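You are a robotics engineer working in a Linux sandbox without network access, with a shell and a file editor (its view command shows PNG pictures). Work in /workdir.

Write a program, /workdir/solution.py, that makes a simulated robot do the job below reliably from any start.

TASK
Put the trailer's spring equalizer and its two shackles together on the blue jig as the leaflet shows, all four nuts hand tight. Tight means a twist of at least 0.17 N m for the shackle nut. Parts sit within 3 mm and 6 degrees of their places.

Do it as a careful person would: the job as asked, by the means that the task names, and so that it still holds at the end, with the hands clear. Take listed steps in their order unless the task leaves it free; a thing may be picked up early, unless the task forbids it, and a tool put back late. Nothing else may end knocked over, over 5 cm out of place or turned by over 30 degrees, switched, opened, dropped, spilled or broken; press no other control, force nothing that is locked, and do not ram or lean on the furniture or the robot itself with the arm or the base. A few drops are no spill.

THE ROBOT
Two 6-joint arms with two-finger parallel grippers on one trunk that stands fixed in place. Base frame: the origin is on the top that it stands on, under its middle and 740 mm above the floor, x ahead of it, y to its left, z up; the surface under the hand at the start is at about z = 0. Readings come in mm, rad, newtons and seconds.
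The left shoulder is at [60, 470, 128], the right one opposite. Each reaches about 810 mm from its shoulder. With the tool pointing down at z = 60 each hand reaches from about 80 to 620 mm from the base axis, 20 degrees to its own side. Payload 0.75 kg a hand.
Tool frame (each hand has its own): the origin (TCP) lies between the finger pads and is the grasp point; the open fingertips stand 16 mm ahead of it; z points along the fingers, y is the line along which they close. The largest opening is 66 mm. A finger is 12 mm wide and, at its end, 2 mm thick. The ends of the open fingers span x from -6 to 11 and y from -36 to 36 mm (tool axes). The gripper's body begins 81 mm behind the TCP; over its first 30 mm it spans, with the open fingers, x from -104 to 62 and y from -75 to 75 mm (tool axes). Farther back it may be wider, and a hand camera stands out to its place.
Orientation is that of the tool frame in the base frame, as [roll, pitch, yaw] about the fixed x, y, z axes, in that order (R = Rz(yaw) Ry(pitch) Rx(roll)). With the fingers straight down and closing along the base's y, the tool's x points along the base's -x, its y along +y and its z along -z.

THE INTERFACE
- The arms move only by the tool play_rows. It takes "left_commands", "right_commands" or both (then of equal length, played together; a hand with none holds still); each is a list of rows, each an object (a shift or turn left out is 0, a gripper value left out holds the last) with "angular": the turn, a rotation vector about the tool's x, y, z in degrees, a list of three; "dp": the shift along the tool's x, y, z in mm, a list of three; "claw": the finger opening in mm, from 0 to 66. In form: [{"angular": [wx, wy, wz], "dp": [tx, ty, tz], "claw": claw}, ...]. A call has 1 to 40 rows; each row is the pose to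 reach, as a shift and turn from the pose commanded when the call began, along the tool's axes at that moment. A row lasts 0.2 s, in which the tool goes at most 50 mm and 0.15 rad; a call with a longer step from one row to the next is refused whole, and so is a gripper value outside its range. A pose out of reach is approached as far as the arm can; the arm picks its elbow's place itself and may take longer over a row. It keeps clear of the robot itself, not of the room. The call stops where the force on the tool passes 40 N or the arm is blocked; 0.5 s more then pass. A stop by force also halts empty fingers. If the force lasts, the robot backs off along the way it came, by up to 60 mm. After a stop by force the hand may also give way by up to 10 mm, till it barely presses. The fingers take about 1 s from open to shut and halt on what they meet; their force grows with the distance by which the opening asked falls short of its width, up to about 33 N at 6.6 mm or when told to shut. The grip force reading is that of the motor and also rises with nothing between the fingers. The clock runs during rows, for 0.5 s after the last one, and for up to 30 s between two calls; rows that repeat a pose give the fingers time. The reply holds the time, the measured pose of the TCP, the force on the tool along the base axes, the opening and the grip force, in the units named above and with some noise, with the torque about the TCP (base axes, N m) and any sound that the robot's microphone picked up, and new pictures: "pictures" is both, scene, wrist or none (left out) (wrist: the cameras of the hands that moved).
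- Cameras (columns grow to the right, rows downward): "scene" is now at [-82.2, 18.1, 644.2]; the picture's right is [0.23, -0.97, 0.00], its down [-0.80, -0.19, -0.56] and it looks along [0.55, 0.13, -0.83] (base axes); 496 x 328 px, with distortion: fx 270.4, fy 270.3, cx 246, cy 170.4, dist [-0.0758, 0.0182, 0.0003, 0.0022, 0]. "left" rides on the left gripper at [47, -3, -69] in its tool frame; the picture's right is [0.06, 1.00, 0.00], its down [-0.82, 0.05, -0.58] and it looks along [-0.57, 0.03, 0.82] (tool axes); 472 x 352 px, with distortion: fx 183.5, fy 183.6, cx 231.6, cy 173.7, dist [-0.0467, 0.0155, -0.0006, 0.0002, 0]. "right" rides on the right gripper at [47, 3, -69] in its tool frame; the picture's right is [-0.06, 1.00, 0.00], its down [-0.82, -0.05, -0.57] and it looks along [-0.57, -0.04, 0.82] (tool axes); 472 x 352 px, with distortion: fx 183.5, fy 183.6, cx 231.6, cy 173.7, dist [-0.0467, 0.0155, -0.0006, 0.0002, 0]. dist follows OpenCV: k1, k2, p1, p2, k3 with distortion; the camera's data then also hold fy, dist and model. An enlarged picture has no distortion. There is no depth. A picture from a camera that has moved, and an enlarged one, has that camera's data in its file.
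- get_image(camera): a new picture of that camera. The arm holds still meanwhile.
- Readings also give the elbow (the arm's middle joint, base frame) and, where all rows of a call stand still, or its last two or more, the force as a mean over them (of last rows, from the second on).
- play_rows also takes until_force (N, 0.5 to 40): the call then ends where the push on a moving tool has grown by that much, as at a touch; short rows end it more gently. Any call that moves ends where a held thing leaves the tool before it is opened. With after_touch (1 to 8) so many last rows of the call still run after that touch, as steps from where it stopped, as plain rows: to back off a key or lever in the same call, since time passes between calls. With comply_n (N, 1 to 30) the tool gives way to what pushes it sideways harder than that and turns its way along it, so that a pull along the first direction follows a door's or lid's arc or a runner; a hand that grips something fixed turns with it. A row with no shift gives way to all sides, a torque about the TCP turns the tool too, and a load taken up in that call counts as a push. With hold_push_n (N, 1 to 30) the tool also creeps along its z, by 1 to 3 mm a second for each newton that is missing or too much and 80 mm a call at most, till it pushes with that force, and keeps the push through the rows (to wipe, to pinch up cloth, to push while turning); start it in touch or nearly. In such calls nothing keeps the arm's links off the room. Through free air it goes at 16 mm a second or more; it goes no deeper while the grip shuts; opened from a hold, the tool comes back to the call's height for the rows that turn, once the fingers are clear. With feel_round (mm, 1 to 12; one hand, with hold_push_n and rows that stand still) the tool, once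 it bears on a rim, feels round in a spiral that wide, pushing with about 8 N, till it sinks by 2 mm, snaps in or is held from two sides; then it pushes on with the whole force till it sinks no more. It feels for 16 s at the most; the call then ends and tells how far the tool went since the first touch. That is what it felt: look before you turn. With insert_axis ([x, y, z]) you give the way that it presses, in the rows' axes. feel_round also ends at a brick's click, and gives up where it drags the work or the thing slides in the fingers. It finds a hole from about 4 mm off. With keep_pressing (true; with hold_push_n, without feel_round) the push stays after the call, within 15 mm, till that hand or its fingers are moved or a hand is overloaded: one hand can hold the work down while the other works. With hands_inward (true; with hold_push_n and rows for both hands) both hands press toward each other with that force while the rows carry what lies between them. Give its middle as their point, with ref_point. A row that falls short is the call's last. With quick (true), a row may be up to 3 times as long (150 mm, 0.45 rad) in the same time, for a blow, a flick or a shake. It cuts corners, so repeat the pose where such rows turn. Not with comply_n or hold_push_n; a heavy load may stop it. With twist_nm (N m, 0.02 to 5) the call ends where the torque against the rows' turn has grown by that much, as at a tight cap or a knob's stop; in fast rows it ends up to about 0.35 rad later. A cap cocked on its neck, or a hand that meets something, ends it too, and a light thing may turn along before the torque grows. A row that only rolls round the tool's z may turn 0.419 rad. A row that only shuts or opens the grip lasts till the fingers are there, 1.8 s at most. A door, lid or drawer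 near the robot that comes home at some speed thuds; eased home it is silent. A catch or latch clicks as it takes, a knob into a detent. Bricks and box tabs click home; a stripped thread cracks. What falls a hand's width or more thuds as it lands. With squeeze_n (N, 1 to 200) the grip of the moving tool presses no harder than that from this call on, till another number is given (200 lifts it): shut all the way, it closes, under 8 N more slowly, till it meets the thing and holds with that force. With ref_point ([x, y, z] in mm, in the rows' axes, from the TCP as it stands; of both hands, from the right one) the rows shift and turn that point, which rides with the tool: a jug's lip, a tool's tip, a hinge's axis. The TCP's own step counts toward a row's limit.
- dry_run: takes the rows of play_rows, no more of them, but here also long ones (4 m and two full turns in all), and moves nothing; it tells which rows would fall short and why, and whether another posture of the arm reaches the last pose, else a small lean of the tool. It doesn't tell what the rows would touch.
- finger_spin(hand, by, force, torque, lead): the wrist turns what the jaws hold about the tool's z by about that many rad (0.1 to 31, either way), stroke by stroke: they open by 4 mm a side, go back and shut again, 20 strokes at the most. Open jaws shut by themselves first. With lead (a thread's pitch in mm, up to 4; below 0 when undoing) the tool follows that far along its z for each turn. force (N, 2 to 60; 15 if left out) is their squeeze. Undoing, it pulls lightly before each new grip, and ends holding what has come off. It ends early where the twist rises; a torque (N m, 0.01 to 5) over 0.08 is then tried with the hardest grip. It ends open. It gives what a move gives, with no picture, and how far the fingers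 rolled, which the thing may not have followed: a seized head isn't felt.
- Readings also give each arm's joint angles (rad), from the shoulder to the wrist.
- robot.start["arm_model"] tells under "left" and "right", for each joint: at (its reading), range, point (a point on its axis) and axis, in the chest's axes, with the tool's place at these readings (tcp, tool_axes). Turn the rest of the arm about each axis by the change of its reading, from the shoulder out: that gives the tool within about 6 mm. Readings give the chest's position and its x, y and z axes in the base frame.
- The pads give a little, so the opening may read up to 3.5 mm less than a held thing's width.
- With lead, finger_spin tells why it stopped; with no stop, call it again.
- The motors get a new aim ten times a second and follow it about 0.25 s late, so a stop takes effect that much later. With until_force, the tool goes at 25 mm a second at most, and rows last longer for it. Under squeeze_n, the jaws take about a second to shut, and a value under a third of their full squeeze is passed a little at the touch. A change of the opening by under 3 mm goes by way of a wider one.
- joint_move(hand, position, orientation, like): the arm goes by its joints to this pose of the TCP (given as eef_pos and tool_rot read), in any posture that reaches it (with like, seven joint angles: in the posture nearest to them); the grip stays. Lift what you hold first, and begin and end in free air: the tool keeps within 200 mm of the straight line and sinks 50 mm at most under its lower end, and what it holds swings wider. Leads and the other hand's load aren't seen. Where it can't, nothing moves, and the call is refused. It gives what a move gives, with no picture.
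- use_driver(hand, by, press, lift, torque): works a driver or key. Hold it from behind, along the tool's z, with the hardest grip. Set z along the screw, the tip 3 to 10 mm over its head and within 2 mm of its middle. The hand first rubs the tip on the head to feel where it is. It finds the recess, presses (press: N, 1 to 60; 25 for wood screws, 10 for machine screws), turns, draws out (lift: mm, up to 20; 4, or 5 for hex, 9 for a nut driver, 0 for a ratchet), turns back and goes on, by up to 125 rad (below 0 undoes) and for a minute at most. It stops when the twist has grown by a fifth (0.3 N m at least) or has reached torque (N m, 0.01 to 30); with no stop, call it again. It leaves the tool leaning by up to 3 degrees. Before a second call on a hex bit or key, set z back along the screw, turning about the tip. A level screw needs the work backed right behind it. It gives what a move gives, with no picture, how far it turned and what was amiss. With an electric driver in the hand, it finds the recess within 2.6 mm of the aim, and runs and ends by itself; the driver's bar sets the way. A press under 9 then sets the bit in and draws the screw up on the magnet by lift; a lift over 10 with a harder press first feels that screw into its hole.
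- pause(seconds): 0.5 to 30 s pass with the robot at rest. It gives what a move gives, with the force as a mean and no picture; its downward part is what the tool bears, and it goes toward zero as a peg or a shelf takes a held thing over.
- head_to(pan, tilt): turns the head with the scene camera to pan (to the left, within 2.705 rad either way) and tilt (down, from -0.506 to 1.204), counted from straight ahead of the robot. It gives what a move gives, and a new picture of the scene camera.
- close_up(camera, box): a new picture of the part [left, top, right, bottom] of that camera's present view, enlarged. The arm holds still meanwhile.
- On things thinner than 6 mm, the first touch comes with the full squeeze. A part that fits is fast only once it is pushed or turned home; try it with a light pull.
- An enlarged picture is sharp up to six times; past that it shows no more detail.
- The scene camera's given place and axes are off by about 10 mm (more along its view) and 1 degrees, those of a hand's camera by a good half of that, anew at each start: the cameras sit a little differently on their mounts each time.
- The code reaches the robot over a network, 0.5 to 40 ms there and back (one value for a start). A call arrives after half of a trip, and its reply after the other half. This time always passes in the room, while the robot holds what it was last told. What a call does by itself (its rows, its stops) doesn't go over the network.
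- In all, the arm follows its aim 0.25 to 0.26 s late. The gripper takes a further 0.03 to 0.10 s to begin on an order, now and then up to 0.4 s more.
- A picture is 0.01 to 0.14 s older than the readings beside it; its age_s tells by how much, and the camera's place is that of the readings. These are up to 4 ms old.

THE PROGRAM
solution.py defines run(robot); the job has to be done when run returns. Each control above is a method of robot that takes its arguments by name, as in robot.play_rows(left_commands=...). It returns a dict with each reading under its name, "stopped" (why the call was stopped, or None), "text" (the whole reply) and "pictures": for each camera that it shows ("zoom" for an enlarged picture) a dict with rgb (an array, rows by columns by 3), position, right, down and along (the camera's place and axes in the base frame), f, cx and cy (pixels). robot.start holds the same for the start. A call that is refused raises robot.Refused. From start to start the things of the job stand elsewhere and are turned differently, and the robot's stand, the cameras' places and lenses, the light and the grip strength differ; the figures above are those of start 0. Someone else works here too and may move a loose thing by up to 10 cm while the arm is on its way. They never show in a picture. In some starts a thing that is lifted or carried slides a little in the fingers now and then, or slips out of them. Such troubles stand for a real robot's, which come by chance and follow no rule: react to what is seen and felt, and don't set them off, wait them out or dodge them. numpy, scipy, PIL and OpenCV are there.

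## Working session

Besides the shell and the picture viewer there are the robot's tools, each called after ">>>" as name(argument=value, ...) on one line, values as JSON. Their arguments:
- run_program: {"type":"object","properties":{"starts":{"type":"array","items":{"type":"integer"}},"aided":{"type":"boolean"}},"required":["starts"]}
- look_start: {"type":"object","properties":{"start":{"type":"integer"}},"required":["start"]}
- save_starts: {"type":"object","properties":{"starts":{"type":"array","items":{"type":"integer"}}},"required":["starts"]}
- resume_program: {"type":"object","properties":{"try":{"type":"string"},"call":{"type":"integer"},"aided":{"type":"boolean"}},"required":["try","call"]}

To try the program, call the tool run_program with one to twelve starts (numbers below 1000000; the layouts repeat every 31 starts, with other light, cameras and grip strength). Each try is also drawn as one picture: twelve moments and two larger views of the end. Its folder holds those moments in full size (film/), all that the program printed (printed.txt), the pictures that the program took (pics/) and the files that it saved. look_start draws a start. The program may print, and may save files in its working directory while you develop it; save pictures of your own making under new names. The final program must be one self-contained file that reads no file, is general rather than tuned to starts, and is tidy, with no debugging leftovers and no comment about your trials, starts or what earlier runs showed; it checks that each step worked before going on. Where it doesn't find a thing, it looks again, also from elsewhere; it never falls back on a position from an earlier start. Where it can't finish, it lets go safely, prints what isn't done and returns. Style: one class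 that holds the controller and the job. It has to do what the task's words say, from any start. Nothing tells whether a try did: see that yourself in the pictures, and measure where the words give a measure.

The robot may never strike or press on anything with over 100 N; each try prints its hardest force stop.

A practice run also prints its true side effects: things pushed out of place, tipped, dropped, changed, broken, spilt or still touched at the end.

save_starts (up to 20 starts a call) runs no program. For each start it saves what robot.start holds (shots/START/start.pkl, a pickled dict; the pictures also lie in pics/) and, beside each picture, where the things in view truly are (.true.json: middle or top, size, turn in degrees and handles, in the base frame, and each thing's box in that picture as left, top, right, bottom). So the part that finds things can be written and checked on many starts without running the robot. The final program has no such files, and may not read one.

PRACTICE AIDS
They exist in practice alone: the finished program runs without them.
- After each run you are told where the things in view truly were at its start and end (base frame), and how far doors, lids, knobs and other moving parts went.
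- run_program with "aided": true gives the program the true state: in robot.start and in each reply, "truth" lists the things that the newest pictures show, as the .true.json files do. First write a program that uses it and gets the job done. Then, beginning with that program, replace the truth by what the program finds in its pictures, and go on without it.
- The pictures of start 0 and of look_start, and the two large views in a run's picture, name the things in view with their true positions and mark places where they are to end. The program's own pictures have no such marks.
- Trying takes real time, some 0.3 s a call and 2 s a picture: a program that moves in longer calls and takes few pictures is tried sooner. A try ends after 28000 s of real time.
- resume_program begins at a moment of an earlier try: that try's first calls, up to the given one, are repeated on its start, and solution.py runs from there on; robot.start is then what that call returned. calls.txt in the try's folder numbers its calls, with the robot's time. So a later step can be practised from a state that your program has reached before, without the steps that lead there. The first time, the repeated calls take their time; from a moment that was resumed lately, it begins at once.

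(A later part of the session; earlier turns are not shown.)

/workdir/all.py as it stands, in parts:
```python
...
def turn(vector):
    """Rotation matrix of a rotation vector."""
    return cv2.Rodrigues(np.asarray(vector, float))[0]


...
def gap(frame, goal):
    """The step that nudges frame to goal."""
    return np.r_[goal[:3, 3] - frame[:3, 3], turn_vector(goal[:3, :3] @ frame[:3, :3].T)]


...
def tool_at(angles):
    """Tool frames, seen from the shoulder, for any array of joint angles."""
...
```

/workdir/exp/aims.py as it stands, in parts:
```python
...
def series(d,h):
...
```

>>> run_program(starts=[7], aided=true)

```text
start 7: the program ran to its end; ended at 105 s after 112 calls; force stops 0; side effects: none; picture: runs/015_start7/film.png
truly, at the start (base frame, mm): black equalizer middle [421.0, 182.0, 31.0], turned 1.0 degrees; two bolt shackle link middle [382.0, 389.0, 51.0], turned 36.0 degrees; shackle strap middle [460.0, -160.0, 22.0], turned -90.0 degrees; two bolt shackle link middle [216.0, 38.0, 51.0], turned 20.0 degrees; shackle strap middle [460.0, -225.0, 22.0], turned -90.0 degrees; bronze bushing middle [419.0, 279.0, 31.0], turned -140.0 degrees; bronze bushing middle [148.0, 271.0, 22.0], turned -14.0 degrees; bronze bushing middle [449.0, 399.0, 31.0], turned -79.0 degrees; bronze bushing middle [77.0, 102.0, 22.0], turned -86.0 degrees; bronze bushing middle [303.0, 309.0, 31.0], turned 11.0 degrees; shackle washer middle [350.0, -150.0, 19.0], turned -90.0 degrees; shackle washer middle [350.0, -205.0, 19.0], turned -90.0 degrees; shackle washer middle [350.0, -260.0, 19.0], turned -90.0 degrees; shackle washer middle [350.0, -315.0, 19.0], turned -90.0 degrees; shackle nut middle [172.0, -121.0, 6.0],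 turned 170.0 degrees; shackle nut middle [142.0, -202.0, 6.0], turned 7.0 degrees
truly, at the end (base frame, mm): black equalizer middle [421.0, 182.0, 31.0], turned 1.0 degrees; two bolt shackle link middle [382.0, 389.0, 51.0], turned 36.0 degrees; shackle strap middle [460.0, -160.0, 22.0], turned -90.0 degrees; two bolt shackle link middle [216.0, 38.0, 51.0], turned 20.0 degrees; shackle strap middle [460.0, -225.0, 22.0], turned -90.0 degrees; bronze bushing middle [419.0, 279.0, 31.0], turned -140.0 degrees; bronze bushing middle [148.0, 271.0, 22.0], turned -14.0 degrees; bronze bushing middle [449.0, 399.0, 31.0], turned -79.0 degrees; bronze bushing middle [77.0, 102.0, 22.0], turned -86.0 degrees; bronze bushing middle [303.0, 309.0, 31.0], turned 11.0 degrees; shackle washer middle [350.0, -150.0, 19.0], turned -90.0 degrees; shackle washer middle [350.0, -205.0, 19.0], turned -90.0 degrees; shackle washer middle [350.0, -260.0, 19.0], turned -90.0 degrees; shackle washer middle [350.0, -315.0, 19.0], turned -90.0 degrees; shackle nut middle [172.0, -121.0, 6.0], turned 170.0 degrees; shackle nut middle [142.0, -202.0, 6.0], turned 7.0 degrees
zero      sd [ 0.6  1.6  1.5  0.2  1.4  1.0] mean [-1.1  7.3  4.5 -0.5 -2.0 -0.4] t 0.7
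tiny      sd [ 0.3  0.6  1.5  0.5  0.8  0.3] mean [-0.8  8.7  6.1 -0.6 -2.3 -1.3] t 0.7
small     sd [ 0.1  0.6  1.1  0.0  0.3  0.1] mean [-0.3  9.4 11.5 -1.4 -4.5 -0.8] t 0.7
back      sd [ 0.9  0.7  6.4  2.2  5.2  2.0] mean [  2.8  11.4   4.7   3.1   0.6   5.2] t 1.1
backhold  sd [ 0.7  0.9  6.8  2.2  4.1  1.8] mean [  1.8  14.5   0.9   2.1   3.6   4.6] t 1.5
backslow  sd [ 1.6  0.9  3.9  2.9  2.8  2.2] mean [  2.5  16.3   1.7   2.9   2.6   5.7] t 1.7
backzero  sd [ 1.0  1.0  4.9  1.7  3.5  2.2] mean [ 2.4 17.2 -1.1  1.8  6.3  5.1] t 1.8
backjm    sd [ 0.8  0.8  5.8  1.6  5.2  2.1] mean [  1.1  18.1   0.3   4.6   2.9   3.7] t 1.5
jmjm      sd [ 0.8  1.0  5.8  1.6  5.4  2.9] mean [  2.1  18.4   2.1   3.8   1.5   4.3] t 1.5
[[  1.5   1.4   1.1  -1.1  -1.7  -4.5  -4.4  -4.7  -5.3  -5.3  -7.1  -7.3  -8.7 -11.7]
 [ 19.8  19.7  20.2  19.6  19.6  19.9  20.5  19.1  18.7  18.6  19.4  20.2  17.7  19.6]
 [  0.4   0.7  -0.5   0.5   0.9   0.2  -3.9  -0.9   0.4   0.9  -0.8   4.6   9.8   7.3]
 [  0.5   0.3  -0.4  -0.0   0.1   0.6  -0.4  -0.4  -8.3  -8.3  -9.5  -9.5  -9.2  -8.6]
 [  3.4   3.3   6.0   3.6   3.3   3.6   5.1   1.5   1.7   1.3   2.2 -12.0 -14.8 -14.1]
 [  4.8   5.7   4.5   2.3   1.7  -1.2  -0.9  -1.2  -1.3  -1.3  -5.0  -5.2  -6.5  -9.6]]
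```

```bash
cd /workdir; cat > /tmp/a.py <<'E'
from aims import *
S=series('runs/015_start7','right'); u0=S[1].U[-1]
Q=np.array([(s.q-u0)*1000 for s in S[1:50]])
for j in (1,2,3,4,5): print(j,' '.join('%4.1f'%x for x in Q[:33,j]))
G=np.array([gap(tool_at(u0),tool_at(s.q))*[1,1,1,1000,1000,1000] for s in S[26:42]]); R=turn(Z*.3); G=np.c_[G[:,:3]@R,G[:,3:]@R]
np.set_printoptions(precision=2); print(G.std(0)); print(np.corrcoef(Q[25:41].T)[2])
E
./py /tmp/a.py
```

```text
Traceback (most recent call last):
  File "/tmp/a.py", line 2, in <module>
    S=series('runs/015_start7','right'); u0=S[1].U[-1]
  File "/workdir/exp/aims.py", line 13, in series
    Ts=np.array([C@pose(turn(np.array(w['angular'])*DEG),w['dp']) for w in k[h+'_commands']]); C=Ts[-1]; U=angles_for(Ts)
                                      ~^^^^^^^^^^^
KeyError: 'angular'
```

```bash
cd /workdir && wc -l src/*.py exp/*.py && cat src/a_math.py src/b_shapes.py src/c_parts.py
```

```text
   80 src/a_math.py
  122 src/b_shapes.py
  128 src/c_parts.py
  188 src/d_vision.py
   84 src/e_arm.py
   55 src/f_plan.py
  158 src/g_control.py
   75 src/h_see.py
  145 src/i_handle.py
   23 exp/aims.py
   67 exp/base.py
    9 exp/calls.py
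   14 exp/ctl.py
    8 exp/ctl2.py
   12 exp/ctl3.py
   61 exp/devhooks.py
   29 exp/fing.py
   19 exp/fing2.py
    9 exp/jig1.py
   33 exp/jig2.py
   29 exp/kin1.py
   46 exp/parts.py
   37 exp/parts2.py
   21 exp/t1.py
   17 exp/t2.py
   23 exp/t3.py
    5 exp/v1.py
    6 exp/v2.py
 1503 total
from functools import lru_cache
from itertools import product
from types import SimpleNamespace as Record

import cv2
import numpy as np
from numpy.linalg import inv, norm
from scipy.optimize import least_squares
from scipy.spatial import ConvexHull
from scipy.spatial.transform import Rotation

cv2.setNumThreads(1)
X, Y, Z = np.eye(3)
DEG = np.pi / 180


# ---------------------------------------------------------------- rigid motions

def turn(vector):
    """Rotation matrix of a rotation vector."""
    return cv2.Rodrigues(np.asarray(vector, float))[0]


def turn_vector(rotation):
    return Rotation.from_matrix(rotation[:3, :3]).as_rotvec()


def pose(rotation=None, place=None):
    result = np.eye(4)
    if rotation is not None:
        result[:3, :3] = rotation[:3, :3]
    if place is not None:
        result[:3, 3] = place
    return result


def apply(frame, points):
    return np.asarray(points, float) @ frame[:3, :3].T + frame[:3, 3]


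def shifted(frame, shift):
    return pose(frame, frame[:3, 3] + shift)


def nudged(frame, step):
    """The frame shifted by step[:3] and turned about its own origin by step[3:] (outer axes)."""
    return pose(turn(step[3:]) @ frame[:3, :3], frame[:3, 3] + step[:3])


def gap(frame, goal):
    """The step that nudges frame to goal."""
    return np.r_[goal[:3, 3] - frame[:3, 3], turn_vector(goal[:3, :3] @ frame[:3, :3].T)]


def unit(vector):
    vector = np.asarray(vector, float)
    return vector / (norm(vector, axis=-1, keepdims=True) + 1e-12)


def angle_between(a, b):
    return np.arctan2(norm(np.cross(a, b)), np.dot(a, b))


def align(a, b):
    """The least rotation that takes direction a to direction b."""
    return turn(unit(np.cross(a, b)) * angle_between(a, b))


def wrap(angle, period=2 * np.pi):
    return (angle + period / 2) % period - period / 2


def heading(vector):
    return np.arctan2(vector[1], vector[0])


def circle(count, start=0.0):
    angles = start + np.arange(count) * 2 * np.pi / count
    return np.c_[np.cos(angles), np.sin(angles)]


# ---------------------------------------------------------------- shapes

def edge_samples(start, end, normal_a, normal_b, spacing=1.5):
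    """Points along straight edges, as rows of: place, direction, the normals of both faces."""
    start, end, normal_a, normal_b = (np.reshape(a, (-1, 3)) for a in (start, end, normal_a, normal_b))
    counts = np.maximum(1, np.round(norm(end - start, axis=1) / spacing)).astype(int)
    edge = np.repeat(np.arange(len(start)), counts)
    share = (np.arange(len(edge)) - (np.cumsum(counts) - counts)[edge] + 0.5) / counts[edge]
    along = (end - start)[edge]
    return np.c_[start[edge] + along * share[:, None], unit(along), normal_a[edge], normal_b[edge]]


def wall_edges(core, profile, rounded, facing, spacing):
    """Edges of a wall that keeps the distances of profile [(distance, z), ...] from a convex polygon."""
    if len(core) == 1:
        offsets = circle(48)
        anchors = np.repeat(core, 48, axis=0)
    else:
        sides = unit(np.roll(core, -1, axis=0) - core) @ [[0, -1], [1, 0]]
        anchors, offsets = [], []
        for corner, before, after in zip(core, np.roll(sides, 1, axis=0), sides):
            sweep = (heading(after) - heading(before)) % (2 * np.pi)
            angles = heading(before) + np.linspace(0, sweep, 2 + int(sweep / 0.14))
            fan = np.c_[np.cos(angles), np.sin(angles)] if rounded else [(before + after) / (1 + before @ after)]
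            offsets.extend(fan)
            anchors.extend([corner] * len(fan))
        anchors, offsets = np.array(anchors), np.array(offsets)
    grid = np.array([np.c_[anchors + r * offsets, np.full(len(anchors), z)] for r, z in profile])
    beside = np.roll(grid, -1, axis=1)
    faces = facing * unit(np.cross(beside[:-1] - grid[:-1], grid[1:] - grid[:-1]))
    cap = np.broadcast_to(Z, grid[:1].shape)
    capped = np.concatenate([-cap, faces, cap])
    return np.r_[edge_samples(grid, beside, capped[:-1], capped[1:], spacing),
                 edge_samples(grid[:-1], grid[1:], np.roll(faces, 1, axis=1), faces, spacing)]


def solid(core, profile, holes=(), rounded=True, spacing=1.5):
    """A convex polygon (or a line or a point), widened by a profile along z, with round holes (x, y, r)."""
    core, profile = np.array(core, float), np.array(profile, float)
    low, high = profile[0, 1], profile[-1, 1]
    edges = [wall_edges(core, profile, rounded, 1, spacing)]
    edges += [wall_edges(np.array([[x, y]]), [(r, low), (r, high)], True, -1, spacing) for x, y, r in holes]
    reach = profile[:, 0].max()
    return Record(core=core, profile=profile, holes=holes, edges=np.concatenate(edges), planes=None,
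                  low=np.r_[core.min(0) - reach, low], high=np.r_[core.max(0) + reach, high])


def rod(x, y, radius, low, high, bore=None):
    return solid([(x, y)], [(radius, low), (radius, high)], [(x, y, bore)] if bore else ())


def block(x0, x1, y0, y1, low, high, spacing=1.5):
    return solid([(x0, y0), (x1, y0), (x1, y1), (x0, y1)], [(0, low), (0, high)], rounded=False, spacing=spacing)


def hull(corners, spacing=1.0):
    """The convex solid around some corners."""
    corners = np.array(corners, float)
    mesh = ConvexHull(corners)
    normals = mesh.equations[:, :3]
    creases = [(*corners[np.delete(triangle, k)], normals[face], normals[other])
               for face, triangle in enumerate(mesh.simplices) for k, other in enumerate(mesh.neighbors[face])
               if other > face and normals[face] @ normals[other] < 0.98]
    return Record(planes=np.unique(mesh.equations.round(6), axis=0), low=corners.min(0), high=corners.max(0),
                  edges=edge_samples(*np.swapaxes(creases, 0, 1), spacing))


def shape(*solids):
    edges = np.concatenate([s.edges for s in solids])
    low, high = np.min([s.low for s in solids], 0), np.max([s.high for s in solids], 0)
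    return Record(solids=solids, edges=edges, creased=np.sum(edges[:, 6:9] * edges[:, 9:], 1) < 0.8,
                  low=low, high=high, middle=(low + high) / 2, radius=norm(high - low) / 2)


def box_corners(form):
    return np.array(list(product(*zip(form.low, form.high))))


def solid_distance(body, points):
    """About the distance of points from a solid; below zero inside it."""
    if body.planes is not None:
        return (points @ body.planes[:, :3].T + body.planes[:, 3]).max(-1)
    x, y, z = np.moveaxis(points, -1, 0)
    flat, inside = np.inf, len(body.core) > 2
    for (ax, ay), (dx, dy) in zip(body.core, np.roll(body.core, -1, axis=0) - body.core):
        share = np.clip(((x - ax) * dx + (y - ay) * dy) / (dx * dx + dy * dy + 1e-9), 0, 1)
        flat = np.minimum(flat, np.hypot(x - ax - share * dx, y - ay - share * dy))
        inside = inside & ((x - ax) * dy < (y - ay) * dx)
    flat = np.where(inside, -flat, flat) - np.interp(z, body.profile[:, 1], body.profile[:, 0])
    for hx, hy, radius in body.holes:
        flat = np.maximum(flat, radius - np.hypot(x - hx, y - hy))
    return np.maximum(flat, np.maximum(body.low[2] - z, z - body.high[2]))


def shape_distance(form, points):
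    return np.min([solid_distance(s, points) for s in form.solids], axis=0)


def hidden(form, eye, points, margin):
    """Which points the shape, grown by margin, hides from the eye (all in the shape's frame)."""
    result = np.zeros(len(points), bool)
    rays = eye - points + 1e-9
    near = np.flatnonzero(norm(np.cross(form.middle - points, unit(rays)), axis=1) < form.radius + margin)
    for body in form.solids if len(near) else ():
        a, b = ((bound - points[near]) / rays[near] for bound in (body.low - margin, body.high + margin))
        enter, leave = np.maximum(np.minimum(a, b).max(1), 0), np.minimum(np.maximum(a, b).min(1), 1)
        crossing = enter < leave
        if not crossing.any():
            continue
        index, enter, leave = near[crossing], enter[crossing], leave[crossing]
        if body.planes is not None:
            rate = rays[index] @ body.planes[:, :3].T + 1e-12
            cut = (margin - body.planes[:, 3] - points[index] @ body.planes[:, :3].T) / rate
            result[index] |= (np.where(rate < 0, cut, enter[:, None]).max(1).clip(0)
                              < np.where(rate > 0, cut, leave[:, None]).min(1).clip(max=1))
        else:
            shares = enter[:, None] + (leave - enter)[:, None] * np.linspace(0.002, 0.998, 10)
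            probes = points[index, None] + rays[index, None] * shares[..., None]
            result[index] |= solid_distance(body, probes).min(1) < margin
    return result



# ---------------------------------------------------------------- the hand, the jig and the parts
# Lengths are in mm. The jig's frame has its origin on the table under the middle of the blue plate,
# x towards the leaflet and z up.

PINCH = np.array([3.5, 0, 12])
WIDE_OPEN = 66.0
BOARD_TOP, PLATE_TOP = 9.0, 19.0
BOLT_X, BOLT_Y, PIN_X = (10.0, -56.0), (73.0, -73.0), 50.0
LINK_PLATE, LINK_HEIGHT, HALF_SPAN = 15.0, 83.0, 33.0


def finger_section(z, side, width):
    """The four corners of a finger's cross section, in the tool's frame."""
    left, right, inner, outer = (np.interp(z, [-81, -34, 16], ends) for ends in
                                 ([-19, -18.3, -1.55], [19, 18.6, 8.55], [5, 4.5, -0.07], [25, 24.5, 1.5]))
    return np.array([(x, side * (y + width / 2), z) for x in (left, right) for y in (inner, outer)])


@lru_cache(maxsize=16)
def fingers(width):
    solids = [hull(np.concatenate([finger_section(z, side, width) for z in (16, -34, -60)]), 0.5) for side in (-1, 1)]
    for finger in solids:
        finger.edges = finger.edges[finger.edges[:, 2] > -14]
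    return shape(*solids)


@lru_cache(maxsize=16)
def hand_balls(width):
    """The hand and wrist as balls (x, y, z, radius) in the tool's frame."""
    balls = []
    for side in (-1, 1):
        for z in (16, 10, 3, -5, -14, -24, -34, -46, -58, -70):
            corners = finger_section(z, side, width)
            balls += [(*p, 0) for p in np.r_[corners, (corners[:2] + corners[2:]) / 2]]
    balls += [(x, y, -96, 19) for x in (-18, 18) for y in (-62, -37, -12, 12, 37, 62)]
    balls += [(52, 0, -72, 15), (-50, 0, -125, 22), (-82, -11, -118, 27), (-82, 11, -118, 27)]
    return np.array(balls + [(0, 0, z, 42) for z in (-135, -170, -205)])


def ball_grid(xs, ys, zs, radius):
    return np.array([(x, y, z, radius) for x in xs for y in ys for z in zs], float)


def pin(x, low, high, radius=7.0, chamfer=1.4):
    return solid([(x, 0)], [(radius, low), (radius, high - chamfer), (radius - chamfer, high)], spacing=1.0)


def link_shape():
    ends = (-HALF_SPAN, HALF_SPAN)
    return shape(solid([(x, 0) for x in ends], [(16, 9), (16, LINK_PLATE)]),
                 *[rod(x, 0, 11.5, 0, 9) for x in ends], *[pin(x, LINK_PLATE, LINK_HEIGHT) for x in ends])


def equalizer_shape():
    """Three tubes between two thin plates, without the edges along which they merge."""
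    centres = np.array([(0, BOLT_Y[0]), (0, BOLT_Y[1]), (PIN_X - BOLT_X[0], 0)])
    out = 16.1 * unit([centres[0, 1], centres[2, 0]])
    left = np.array([centres[2] + out, centres[0] + out, centres[0] - [11.35, 0]])
    core, holes = np.r_[left, left[::-1] * [1, -1]], [(x, y, 11.55) for x, y in centres]
    plates = [solid(core, [(0, z), (0, z + 3)], holes, rounded=False) for z in (-22, 19)]
    tubes = [rod(x, y, 16.1, -22, 22, bore) for x, y, bore in holes]
    filled = solid(core, [(0, -30), (0, 30)], rounded=False)
    for body in plates + tubes:
        from_centre = norm(body.edges[:, None, :2] - centres, axis=2).min(1)
        merged = (solid_distance(filled, body.edges[:, :3]) < -0.1) & (abs(body.edges[:, 2]) > 21.9)
        body.edges = body.edges[from_centre > 16 if len(body.core) > 1 else (from_centre < 14) | ~merged]
    return shape(*plates, *tubes)


def grips(point, width, headings, tilts=(0, -15, 15, -30, 30, -45, 45), cost=0.0, spare=22):
    """Ways to pinch a point of a part from above: turned to headings, then tilted about the closing line."""
    return [Record(frame=pose(turn(Z * a * DEG) @ turn(Y * (np.pi + tilt * DEG)), point) @ pose(None, -PINCH),
                   width=width, opening=min(WIDE_OPEN, width + spare), cost=cost + (tilt / 30) ** 2)
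            for a in headings for tilt in tilts]


def kind(name, form, balls, holes, turns, two_sided, ways, drop=0.0):
    """A kind of part. It looks the same after each of so many turns about z and, if two sided, upside down."""
    symmetries = [pose(turn(Z * 2 * np.pi * k / turns) @ turn(X * np.pi * flip))
                  for flip in range(1 + two_sided) for k in range(turns)]
    return Record(name=name, shape=form, balls=balls, symmetries=np.array(symmetries), grips=ways, drop=drop,
                  feet=np.array([(x, y, form.low[2]) for x, y in holes]))


ENDS = [(-HALF_SPAN, 0), (HALF_SPAN, 0)]
LINK = kind("link", link_shape(),
            np.r_[ball_grid((-33, 0, 33), [0], [14], 16), ball_grid((-33, 33), [0], (36, 50, 63, 76), 8)],
            ENDS, 2, False, grips((HALF_SPAN, 0, 62), 14, (90, 270)))
BUSHING = kind("bushing", shape(rod(0, 0, 11, -22, 22, 7.5)), ball_grid([0], [0], (-12, 0, 12), 12),
               [(0, 0)], 24, True, grips((0, 0, 8), 22, [0]))
EQUALIZER = kind("equalizer", equalizer_shape(),
                 np.r_[ball_grid([0], np.linspace(-73, 73, 7), (-8, 8), 17), ball_grid([20], (-36, 36), (-8, 8), 17),
                       ball_grid([40], [0], (-8, 8), 17)],
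                 [(0, BOLT_Y[0]), (0, BOLT_Y[1]), (PIN_X - BOLT_X[0], 0)], 1, True,
                 grips((10, 0, 15), 43, (90, 270), (0, -15, 15), spare=9), drop=25)
STRAP = kind("strap", shape(solid(ENDS, [(16, -3), (16, 3)], [(x, y, 7.6) for x, y in ENDS])),
             ball_grid((-42, -21, 0, 21, 42), (-10, 10), [0], 5), ENDS, 2, True, grips((0, 0, 0), 32, [0]))
WASHER = kind("washer", shape(rod(0, 0, 14.5, -1.5, 1.5, 8.0)), ball_grid((-8, 8), (-8, 8), [0], 4),
              [(0, 0)], 24, True, grips((0, 0, 0), 29, [0]))
NUT = kind("nut", shape(solid(12.7 * circle(6), [(0, -6), (0, 6)], [(0, 0, 7.4)], rounded=False, spacing=1.0)),
           ball_grid((-5, 5), (-5, 5), [0], 7), [(0, 0)], 6, True, grips((0, 0, 1), 22, [0]))

JIG = shape(block(-79.6, 79.6, -104.5, 104.5, PLATE_TOP - 9, PLATE_TOP),
            block(-72.96, -48.67, -37.19, 37.19, PLATE_TOP, PLATE_TOP + 0.05),
            *[rod(x, y, 17.17, PLATE_TOP, PLATE_TOP + 6.1, 13.85) for x in BOLT_X for y in BOLT_Y],
            rod(PIN_X, 0, 15.1, PLATE_TOP, PLATE_TOP + 15.1), pin(PIN_X, PLATE_TOP + 15.1, PLATE_TOP + 67.2, 6.95, 1))
BOARD = shape(block(-195, 135, -400, 400, BOARD_TOP - 0.5, BOARD_TOP, spacing=3))
PEGS = shape(*[rod(x, y, 5.25, BOARD_TOP, BOARD_TOP + 14) for x, y in
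               ((-15, 320), (-75, 320), (-135, 320), (-155, 260), (-155, 195), (-155, 130))])
RESTS = shape(*[block(-76, -34, y - 6, y + 6, 0, 17) for y in (-165, -220, -275, -330)],
              *[block(30, 80, y - 12, y + 12, 0, 19) for y in (-175, -240)])
LEAFLET = shape(hull([(x, y, z) for x, z in ((163, 0), (300, 0), (215, 330), (300, 330)) for y in (-216, 216)], 50))
GROUND = shape(block(-195, 135, -400, 400, -20, BOARD_TOP - 3, 500), block(-900, 900, -900, 900, -200, -3, 500))
ROBOT = shape(rod(0, 0, 55, 0, 15), rod(0, 0, 32, 0, 700),
              *[rod(60, y, radius, 0, top) for y in (-470, 470) for radius, top in ((102, 12), (68, 150))])


def seats():
    """The places of the parts in the leaflet's order, each with the height over it at which the part goes on."""
    shoulder, tips = PLATE_TOP + LINK_PLATE, PLATE_TOP + LINK_HEIGHT
    bolts, pairs = [(x, y) for x in BOLT_X for y in BOLT_Y], [(np.mean(BOLT_X), y) for y in BOLT_Y]
    steps = [(LINK, pairs, PLATE_TOP, PLATE_TOP + 6), (BUSHING, [(PIN_X, 0)], shoulder, JIG.high[2]),
             (BUSHING, bolts, shoulder, tips), (EQUALIZER, [(BOLT_X[0], 0)], shoulder, tips),
             (STRAP, pairs, shoulder + 44, tips), (WASHER, bolts, shoulder + 50, tips), (NUT, bolts, shoulder + 53, tips)]
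    return [Record(kind=sort, frame=pose(None, (x, y, foot - sort.shape.low[2])), entry=top - foot)
            for sort, places, foot, top in steps for x, y in places]
```

```bash
cd /workdir && cat src/d_vision.py src/e_arm.py
```

```text
# ---------------------------------------------------------------- matching shapes to pictures

def camera_frame(picture):
    axes = np.array([picture[key] for key in ("right", "down", "along")]).T
    return pose(Rotation.from_matrix(axes).as_matrix(), picture["position"])


def make_view(picture):
    """An enlarged picture with its camera and its colour gradients."""
    rgb = np.asarray(picture["rgb"], np.float32)
    smooth = cv2.GaussianBlur(rgb, (0, 0), 0.8)
    gx, gy = (cv2.Sobel(smooth, cv2.CV_32F, dx, 1 - dx, scale=1 / 8) for dx in (1, 0))
    grain = np.percentile(norm(gx[::3, ::3], axis=2), 30)
    faint = 2.0 * grain + 0.025 * cv2.GaussianBlur(rgb.mean(2), (0, 0), 3) + 0.3
    return Record(rgb=smooth, gx=gx, gy=gy, faint=faint.astype(np.float32), frame=camera_frame(picture), f=picture["f"],
                  centre=np.array([picture["cx"], picture["cy"]]) - PIXEL_ORIGIN,
                  size=np.array(rgb.shape[1::-1]), screens=[])


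PIXEL_ORIGIN = 0.5


def project(view, points):
    local = (points - view.frame[:3, 3]) @ view.frame[:3, :3]
    return view.centre + view.f * local[..., :2] / np.maximum(local[..., 2:], 1.0)


def sight(view, pixels):
    """Unit rays through pixels."""
    flat = (np.asarray(pixels, float) - view.centre) / view.f
    return unit(flat @ view.frame[:3, :2].T + view.frame[:3, 2])


def on_level(view, pixels, height):
    rays = sight(view, pixels)
    return view.frame[:3, 3] + rays * (height - view.frame[2, 3]) / rays[..., 2:]


def sample(image, pixels):
    """Values of an image at a table (rows, columns, 2) of places."""
    return cv2.remap(image, pixels.astype(np.float32), None, cv2.INTER_LINEAR)


def outline(view, form, frame, screens=(), spacing=3.0):
    """The edge points of a shape that show in a view: places, pixels and normals in the picture."""
    eye = apply(inv(frame), view.frame[:3, 3])
    towards = eye - form.edges[:, :3]
    front_a, front_b = (np.einsum("ij,ij->i", towards, form.edges[:, k:k + 3]) > 0 for k in (6, 9))
    edges = form.edges[(front_a != front_b) | (front_a & form.creased)]
    points = apply(frame, edges[:, :3])
    pixels = project(view, points)
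    normals = unit(project(view, points + 0.1 * edges[:, 3:6] @ frame[:3, :3].T) - pixels) @ [[0, 1], [-1, 0]]
    keep = np.flatnonzero(((pixels > 3) & (pixels < view.size - 4)).all(1))
    cells = (pixels[keep] / spacing).astype(int)
    keep = keep[np.unique(cells[:, 0] * 4096 + cells[:, 1], return_index=True)[1]]
    keep = keep[~hidden(form, eye, edges[keep, :3], -0.12)]
    for other, other_frame, margin in screens:
        back = inv(other_frame)
        keep = keep[~hidden(other, apply(back, view.frame[:3, 3]), apply(back, points[keep]), margin)]
    return points[keep], pixels[keep], normals[keep]


def edge_strength(view, pixels, normals):
    """Colour gradient across the normals (n, 2) at pixels (n, m, 2), and how sure an edge that is (0 to 1)."""
    normals = normals.astype(np.float32)
    across = sample(view.gx, pixels) * normals[:, :1, None] + sample(view.gy, pixels) * normals[:, 1:, None]
    power = np.einsum("ijk,ijk->ij", across, across)
    return np.sqrt(power), power / (power + sample(view.faint, pixels) ** 2 + 1e-6)


def edges_near(view, pixels, normals, reach, count=4):
    """The clearest edges along each normal: their distances in pixels and their weights."""
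    steps = np.arange(-np.ceil(reach) - 1, np.ceil(reach) + 1.1)
    strength, sure = edge_strength(view, pixels[:, None] + normals[:, None] * steps[:, None], normals)
    before, here, after = strength[:, :-2], strength[:, 1:-1], strength[:, 2:]
    weight = np.where((here > before) & (here >= after), sure[:, 1:-1], 0)
    weight *= np.sqrt(here / (here.max(1, keepdims=True) + 1e-6))
    offset = steps[1:-1] + np.clip(0.5 * (after - before) / np.maximum(2 * here - before - after, 1e-6), -0.5, 0.5)
    best = np.argsort(-weight, axis=1)[:, :count]
    return np.take_along_axis(offset, best, 1), np.take_along_axis(weight, best, 1)


def direction_maps(view):
    """Two images: how sure an edge each pixel is, times the cosine and sine of twice its direction."""
    if not hasattr(view, "directions"):
        xx, yy, xy = (np.einsum("ijk,ijk->ij", a, b) for a, b in
                      ((view.gx, view.gx), (view.gy, view.gy), (view.gx, view.gy)))
        view.directions = np.dstack([xx - yy, 2 * xy]) / (xx + yy + 2 * view.faint ** 2)[..., None]
    return view.directions


def slide(view, form, frame, reach, screens=(), blur=1.0):
    """Shift a shape across the view by up to reach (mm) to where it fits best: the frame and its score."""
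    points, pixels, normals = outline(view, form, frame, screens)
    if len(points) < 12:
        return frame, 0.0
    depth = 1 / np.mean(1 / ((points - view.frame[:3, 3]) @ view.frame[:3, 2]))
    span = int(min(reach * view.f / depth, 90)) + 1
    cells = np.round(pixels).astype(int)
    low, high = cells.min(0), cells.max(0) + 1
    stencil = np.zeros((*(high - low)[::-1], 2), np.float32)
    stencil[cells[:, 1] - low[1], cells[:, 0] - low[0]] = np.c_[2 * normals[:, 0] ** 2 - 1, 2 * normals.prod(1)]
    padded = cv2.copyMakeBorder(direction_maps(view), span, span, span, span, cv2.BORDER_CONSTANT)
    scores = cv2.matchTemplate(padded[low[1]:high[1] + 2 * span, low[0]:high[0] + 2 * span], stencil, cv2.TM_CCORR)
    _, score, _, where = cv2.minMaxLoc(cv2.GaussianBlur(scores, (0, 0), blur))
    return shifted(frame, view.frame[:3, :2] @ (np.array(where) - span) * depth / view.f), score / len(points)


def fit(views, members, frame, spread, reach=2.0, expected=None, rounds=3):
    """Fit a rigid group of shapes, members = [(shape, its frame in the group)], to the edges in the views.

    The group is expected at a frame, within spread (six deviations, or their covariance). Edges are sought
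    up to reach (mm) from the outline. The result holds the frame, what the pictures tell about it
    (information), the number of outline points in view and the share of them that lie on an edge.
    """
    expected = frame if expected is None else expected
    prior = inv(spread) if np.ndim(spread) == 2 else np.diag(1 / np.square(spread))
    result = Record(frame=frame, information=np.zeros((6, 6)), count=0, score=0.0)
    for _ in range(rounds):
        found = []
        for view in views:
            for index, (form, local) in enumerate(members):
                others = [(f, frame @ l, 0.3) for k, (f, l) in enumerate(members) if k != index]
                points, pixels, normals = outline(view, form, frame @ local, view.screens + others)
                if len(points) == 0:
                    continue
                scale = view.f / ((points - view.frame[:3, 3]) @ view.frame[:3, 2])
                slope = np.c_[normals, -np.sum(normals * (pixels - view.centre), 1) / view.f]
                slope = slope @ view.frame[:3, :3].T * scale[:, None]
                span = np.clip(reach * np.median(scale), 2.5, 30)
                found.append((np.c_[slope, np.cross(points - frame[:3, 3], slope)],
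                              *edges_near(view, pixels, normals, span), np.full(len(points), span),
                              np.maximum(0.6, 0.12 * scale)))
        if not found:
            break
        slope, offset, weight, span, sharp = (np.concatenate(column) for column in zip(*found))
        pull, step = gap(frame, expected), np.zeros(6)
        for shrink in np.geomspace(0.5, 0.15, 8):
            width = np.maximum(span * shrink, sharp)
            miss = offset - (slope @ step)[:, None]
            belief = weight * np.exp(-0.5 * (miss / width[:, None]) ** 2)
            total = belief.sum(1) + 1e-9
            trust = total / (total + 0.25) / (3 * width) ** 2
            information = slope.T @ (slope * trust[:, None])
            step = np.linalg.solve(information + prior,
                                   slope.T @ (trust * (belief * offset).sum(1) / total) + prior @ pull)
        frame, reach = nudged(frame, step), reach * 0.45
        on_edge = (weight * np.exp(-0.5 * (miss / (1.7 * sharp[:, None])) ** 2)).max(1)
        result = Record(frame=frame, information=information, count=len(slope), score=float(on_edge.mean()))
    return result



def search(views, members, guesses, spread, leeway, reach, enough=0.8):
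    """The best fit that starts from one of the guesses, each first slid by up to leeway (mm) in the first view."""
    best = None
    for guess in guesses:
        form, local = members[0]
        moved, _ = slide(views[0], form, guess @ local, leeway, views[0].screens, blur=2.0)
        found = fit(views, members, moved @ inv(local), spread, reach, guess, rounds=3 + (reach > 2) + (reach > 5))
        if best is None or found.score > best.score:
            best = found
        if best.score > enough:
            break
    return best


def seen_from(view, frame):
    """The same view, reckoned in another frame."""
    back = inv(frame)
    return Record(**{**vars(view), "frame": back @ view.frame,
                     "screens": [(form, back @ place, margin) for form, place, margin in view.screens]})


def blue_plates(view):
    """Places and headings of the blue patches that are about as large as the jig."""
    red, green, blue = np.moveaxis(view.rgb + 5, 2, 0)
    blueness = np.log(blue * blue / (red * green))
    plates = []
    for level in np.percentile(blueness, 99) * np.array([0.7, 0.55, 0.85]):
        mask = cv2.morphologyEx((blueness > level).astype(np.uint8), cv2.MORPH_OPEN, np.ones((3, 3)))
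        for contour in cv2.findContours(mask, cv2.RETR_EXTERNAL, cv2.CHAIN_APPROX_SIMPLE)[0]:
            middle, sides, angle = cv2.minAreaRect(on_level(view, contour[:, 0], PLATE_TOP)[:, :2].astype(np.float32))
            misfit = abs(np.sort(sides) - (JIG.high - JIG.low)[:2]).max()
            if misfit < 50:
                plates.append((misfit, (*middle, 0), wrap((angle + 90 * (sides[0] > sides[1])) * DEG, np.pi)))
    return [plate[1:] for plate in sorted(plates)]


# ---------------------------------------------------------------- the arms

SHOULDERS = {"left": (60.0, 470.0, 128.2), "right": (60.0, -470.0, 128.2)}
JOINTS = [(2, (0, 0, 0)), (1, (0, 0, 0)), (1, (59.55, 0, 300)), (2, (0, 0, 300)), (1, (0, 0, 0)), (2, (0, 0, 199.8))]
LOWEST = np.array([-2.9, -1.6, 0.45, -2.0, 0.22, -2.95])
HIGHEST = np.array([2.9, 1.17, 2.85, 2.0, 2.1, 2.95])
PARKED = np.array([0, -0.28, 1.7, 0, 1.72, 0])
ROW_TIME = 0.2
SHOULDER_STIFFNESS = 265e3  # N mm per rad
PLAY = np.array([3, 12, 8, 3, 3, 3]) / 1000  # how far friction lets each joint trail its aim
DITHER = np.array([[0, a, 0, b, b, b] for a, b in ((5, 8), (-5, -6), (5, 4), (-5, -2), (0, 0))]) / 1000
CALIBRATION_LOOKS = [(0, 15, 0, 230), (60, 30, 25, 230), (120, 15, -10, 260), (20, 40, -30, 210), (-60, 25, -25, 290),
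                     (-120, 25, 10, 220), (-30, 35, 30, 230), (0, 20, 0, 300), (90, 25, 0, 220), (-90, 25, 0, 250)]
MODEL_SPREAD = np.r_[0.02, 0.02, 0.02, 0.05, 0.05, 0.05, 20, 20, 1, 6, 6, 6, 0.015, 0.015, 0.015]


def tool_at(angles):
    """Tool frames, seen from the shoulder, for any array of joint angles."""
    frame = np.eye(4)
    for angle, (axis, offset) in zip(np.moveaxis(np.asarray(angles, float), -1, 0), JOINTS):
        a, b = (axis + 1) % 3, (axis + 2) % 3
        link = np.tile(pose(None, offset), angle.shape + (1, 1))
        link[..., a, a] = link[..., b, b] = np.cos(angle)
        link[..., b, a], link[..., a, b] = np.sin(angle), -np.sin(angle)
        frame = frame @ link
    return frame


def angles_for(frames):
    """Joint angles, elbow up, for tool frames seen from the shoulder; the elbow is straight if they are too far."""
    upper, lower, hand = (norm(JOINTS[k][1]) for k in (2, 3, 5))
    crook = angle_between(JOINTS[2][1], Z)
    x, y, z = np.moveaxis(frames[..., :3, 3] - hand * frames[..., :3, 2], -1, 0)
    span = np.sqrt(x * x + y * y + z * z)
    lift = np.arccos(np.clip((upper ** 2 + span ** 2 - lower ** 2) / (2 * upper * span), -1, 1))
    bend = np.arccos(np.clip((span ** 2 - upper ** 2 - lower ** 2) / (2 * upper * lower), -1, 1))
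    angles = np.zeros(span.shape + (6,))
    angles[..., :3] = np.stack([np.arctan2(y, x), np.arctan2(np.hypot(x, y), z) - lift - crook, bend + crook], -1)
    rest = np.swapaxes(tool_at(angles)[..., :3, :3], -1, -2) @ frames[..., :3, :3]
    angles[..., 3] = np.arctan2(rest[..., 1, 2], rest[..., 0, 2])
    angles[..., 4] = np.arccos(np.clip(rest[..., 2, 2], -1, 1))
    angles[..., 5] = np.arctan2(rest[..., 2, 1], -rest[..., 2, 0])
    return angles


def within_limits(angles):
    return ((angles > LOWEST) & (angles < HIGHEST)).all(-1)


def set_model(arm, model):
    """Take over an arm's joint offsets, the shift of its shoulder and that of its camera."""
    arm.model, arm.offsets = model, model[:6]
    arm.base, arm.mount = shifted(arm.given_base, model[6:9]), nudged(arm.given_mount, model[9:])


def tool_of(arm, angles=None):
    """Where the tool truly is, in the jig's frame, at these motor angles."""
    return arm.base @ tool_at((arm.angles if angles is None else angles) + arm.offsets)


def motors_for(arm, frames):
    return angles_for(inv(arm.base) @ frames) - arm.offsets


def point_rates(arm, angles, points):
    """How points of the tool move with each joint: an array of points by axes by joints, in mm/rad."""
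    moved = [apply(frame, points) for frame in tool_of(arm, angles + 1e-4 * np.r_[np.zeros((1, 6)), np.eye(6)])]
    return np.moveaxis(np.array(moved[1:]) - moved[0], 0, -1) / 1e-4


def add_sighting(arm, view, found, angles):
    """Improve an arm's model by a sight of the jig or, with no angles, of its own fingers."""
    doubt = inv(found.information + np.diag([1e-4] * 3 + [1.0] * 3)) + np.diag([0.3 ** 2] * 3 + [0.003 ** 2] * 3)
    arm.sightings.append((angles, inv(view.frame) @ found.frame, np.linalg.cholesky(inv(doubt)).T))

    def misses(model):
        set_model(arm, model)
        return np.concatenate([model / MODEL_SPREAD] + [
            weight @ gap(np.eye(4), (np.eye(4) if motors is None else tool_of(arm, motors)) @ arm.mount @ seen)
            for motors, seen, weight in arm.sightings])

    set_model(arm, least_squares(misses, arm.model, x_scale=MODEL_SPREAD, loss="soft_l1", f_scale=2, max_nfev=8).x)
```

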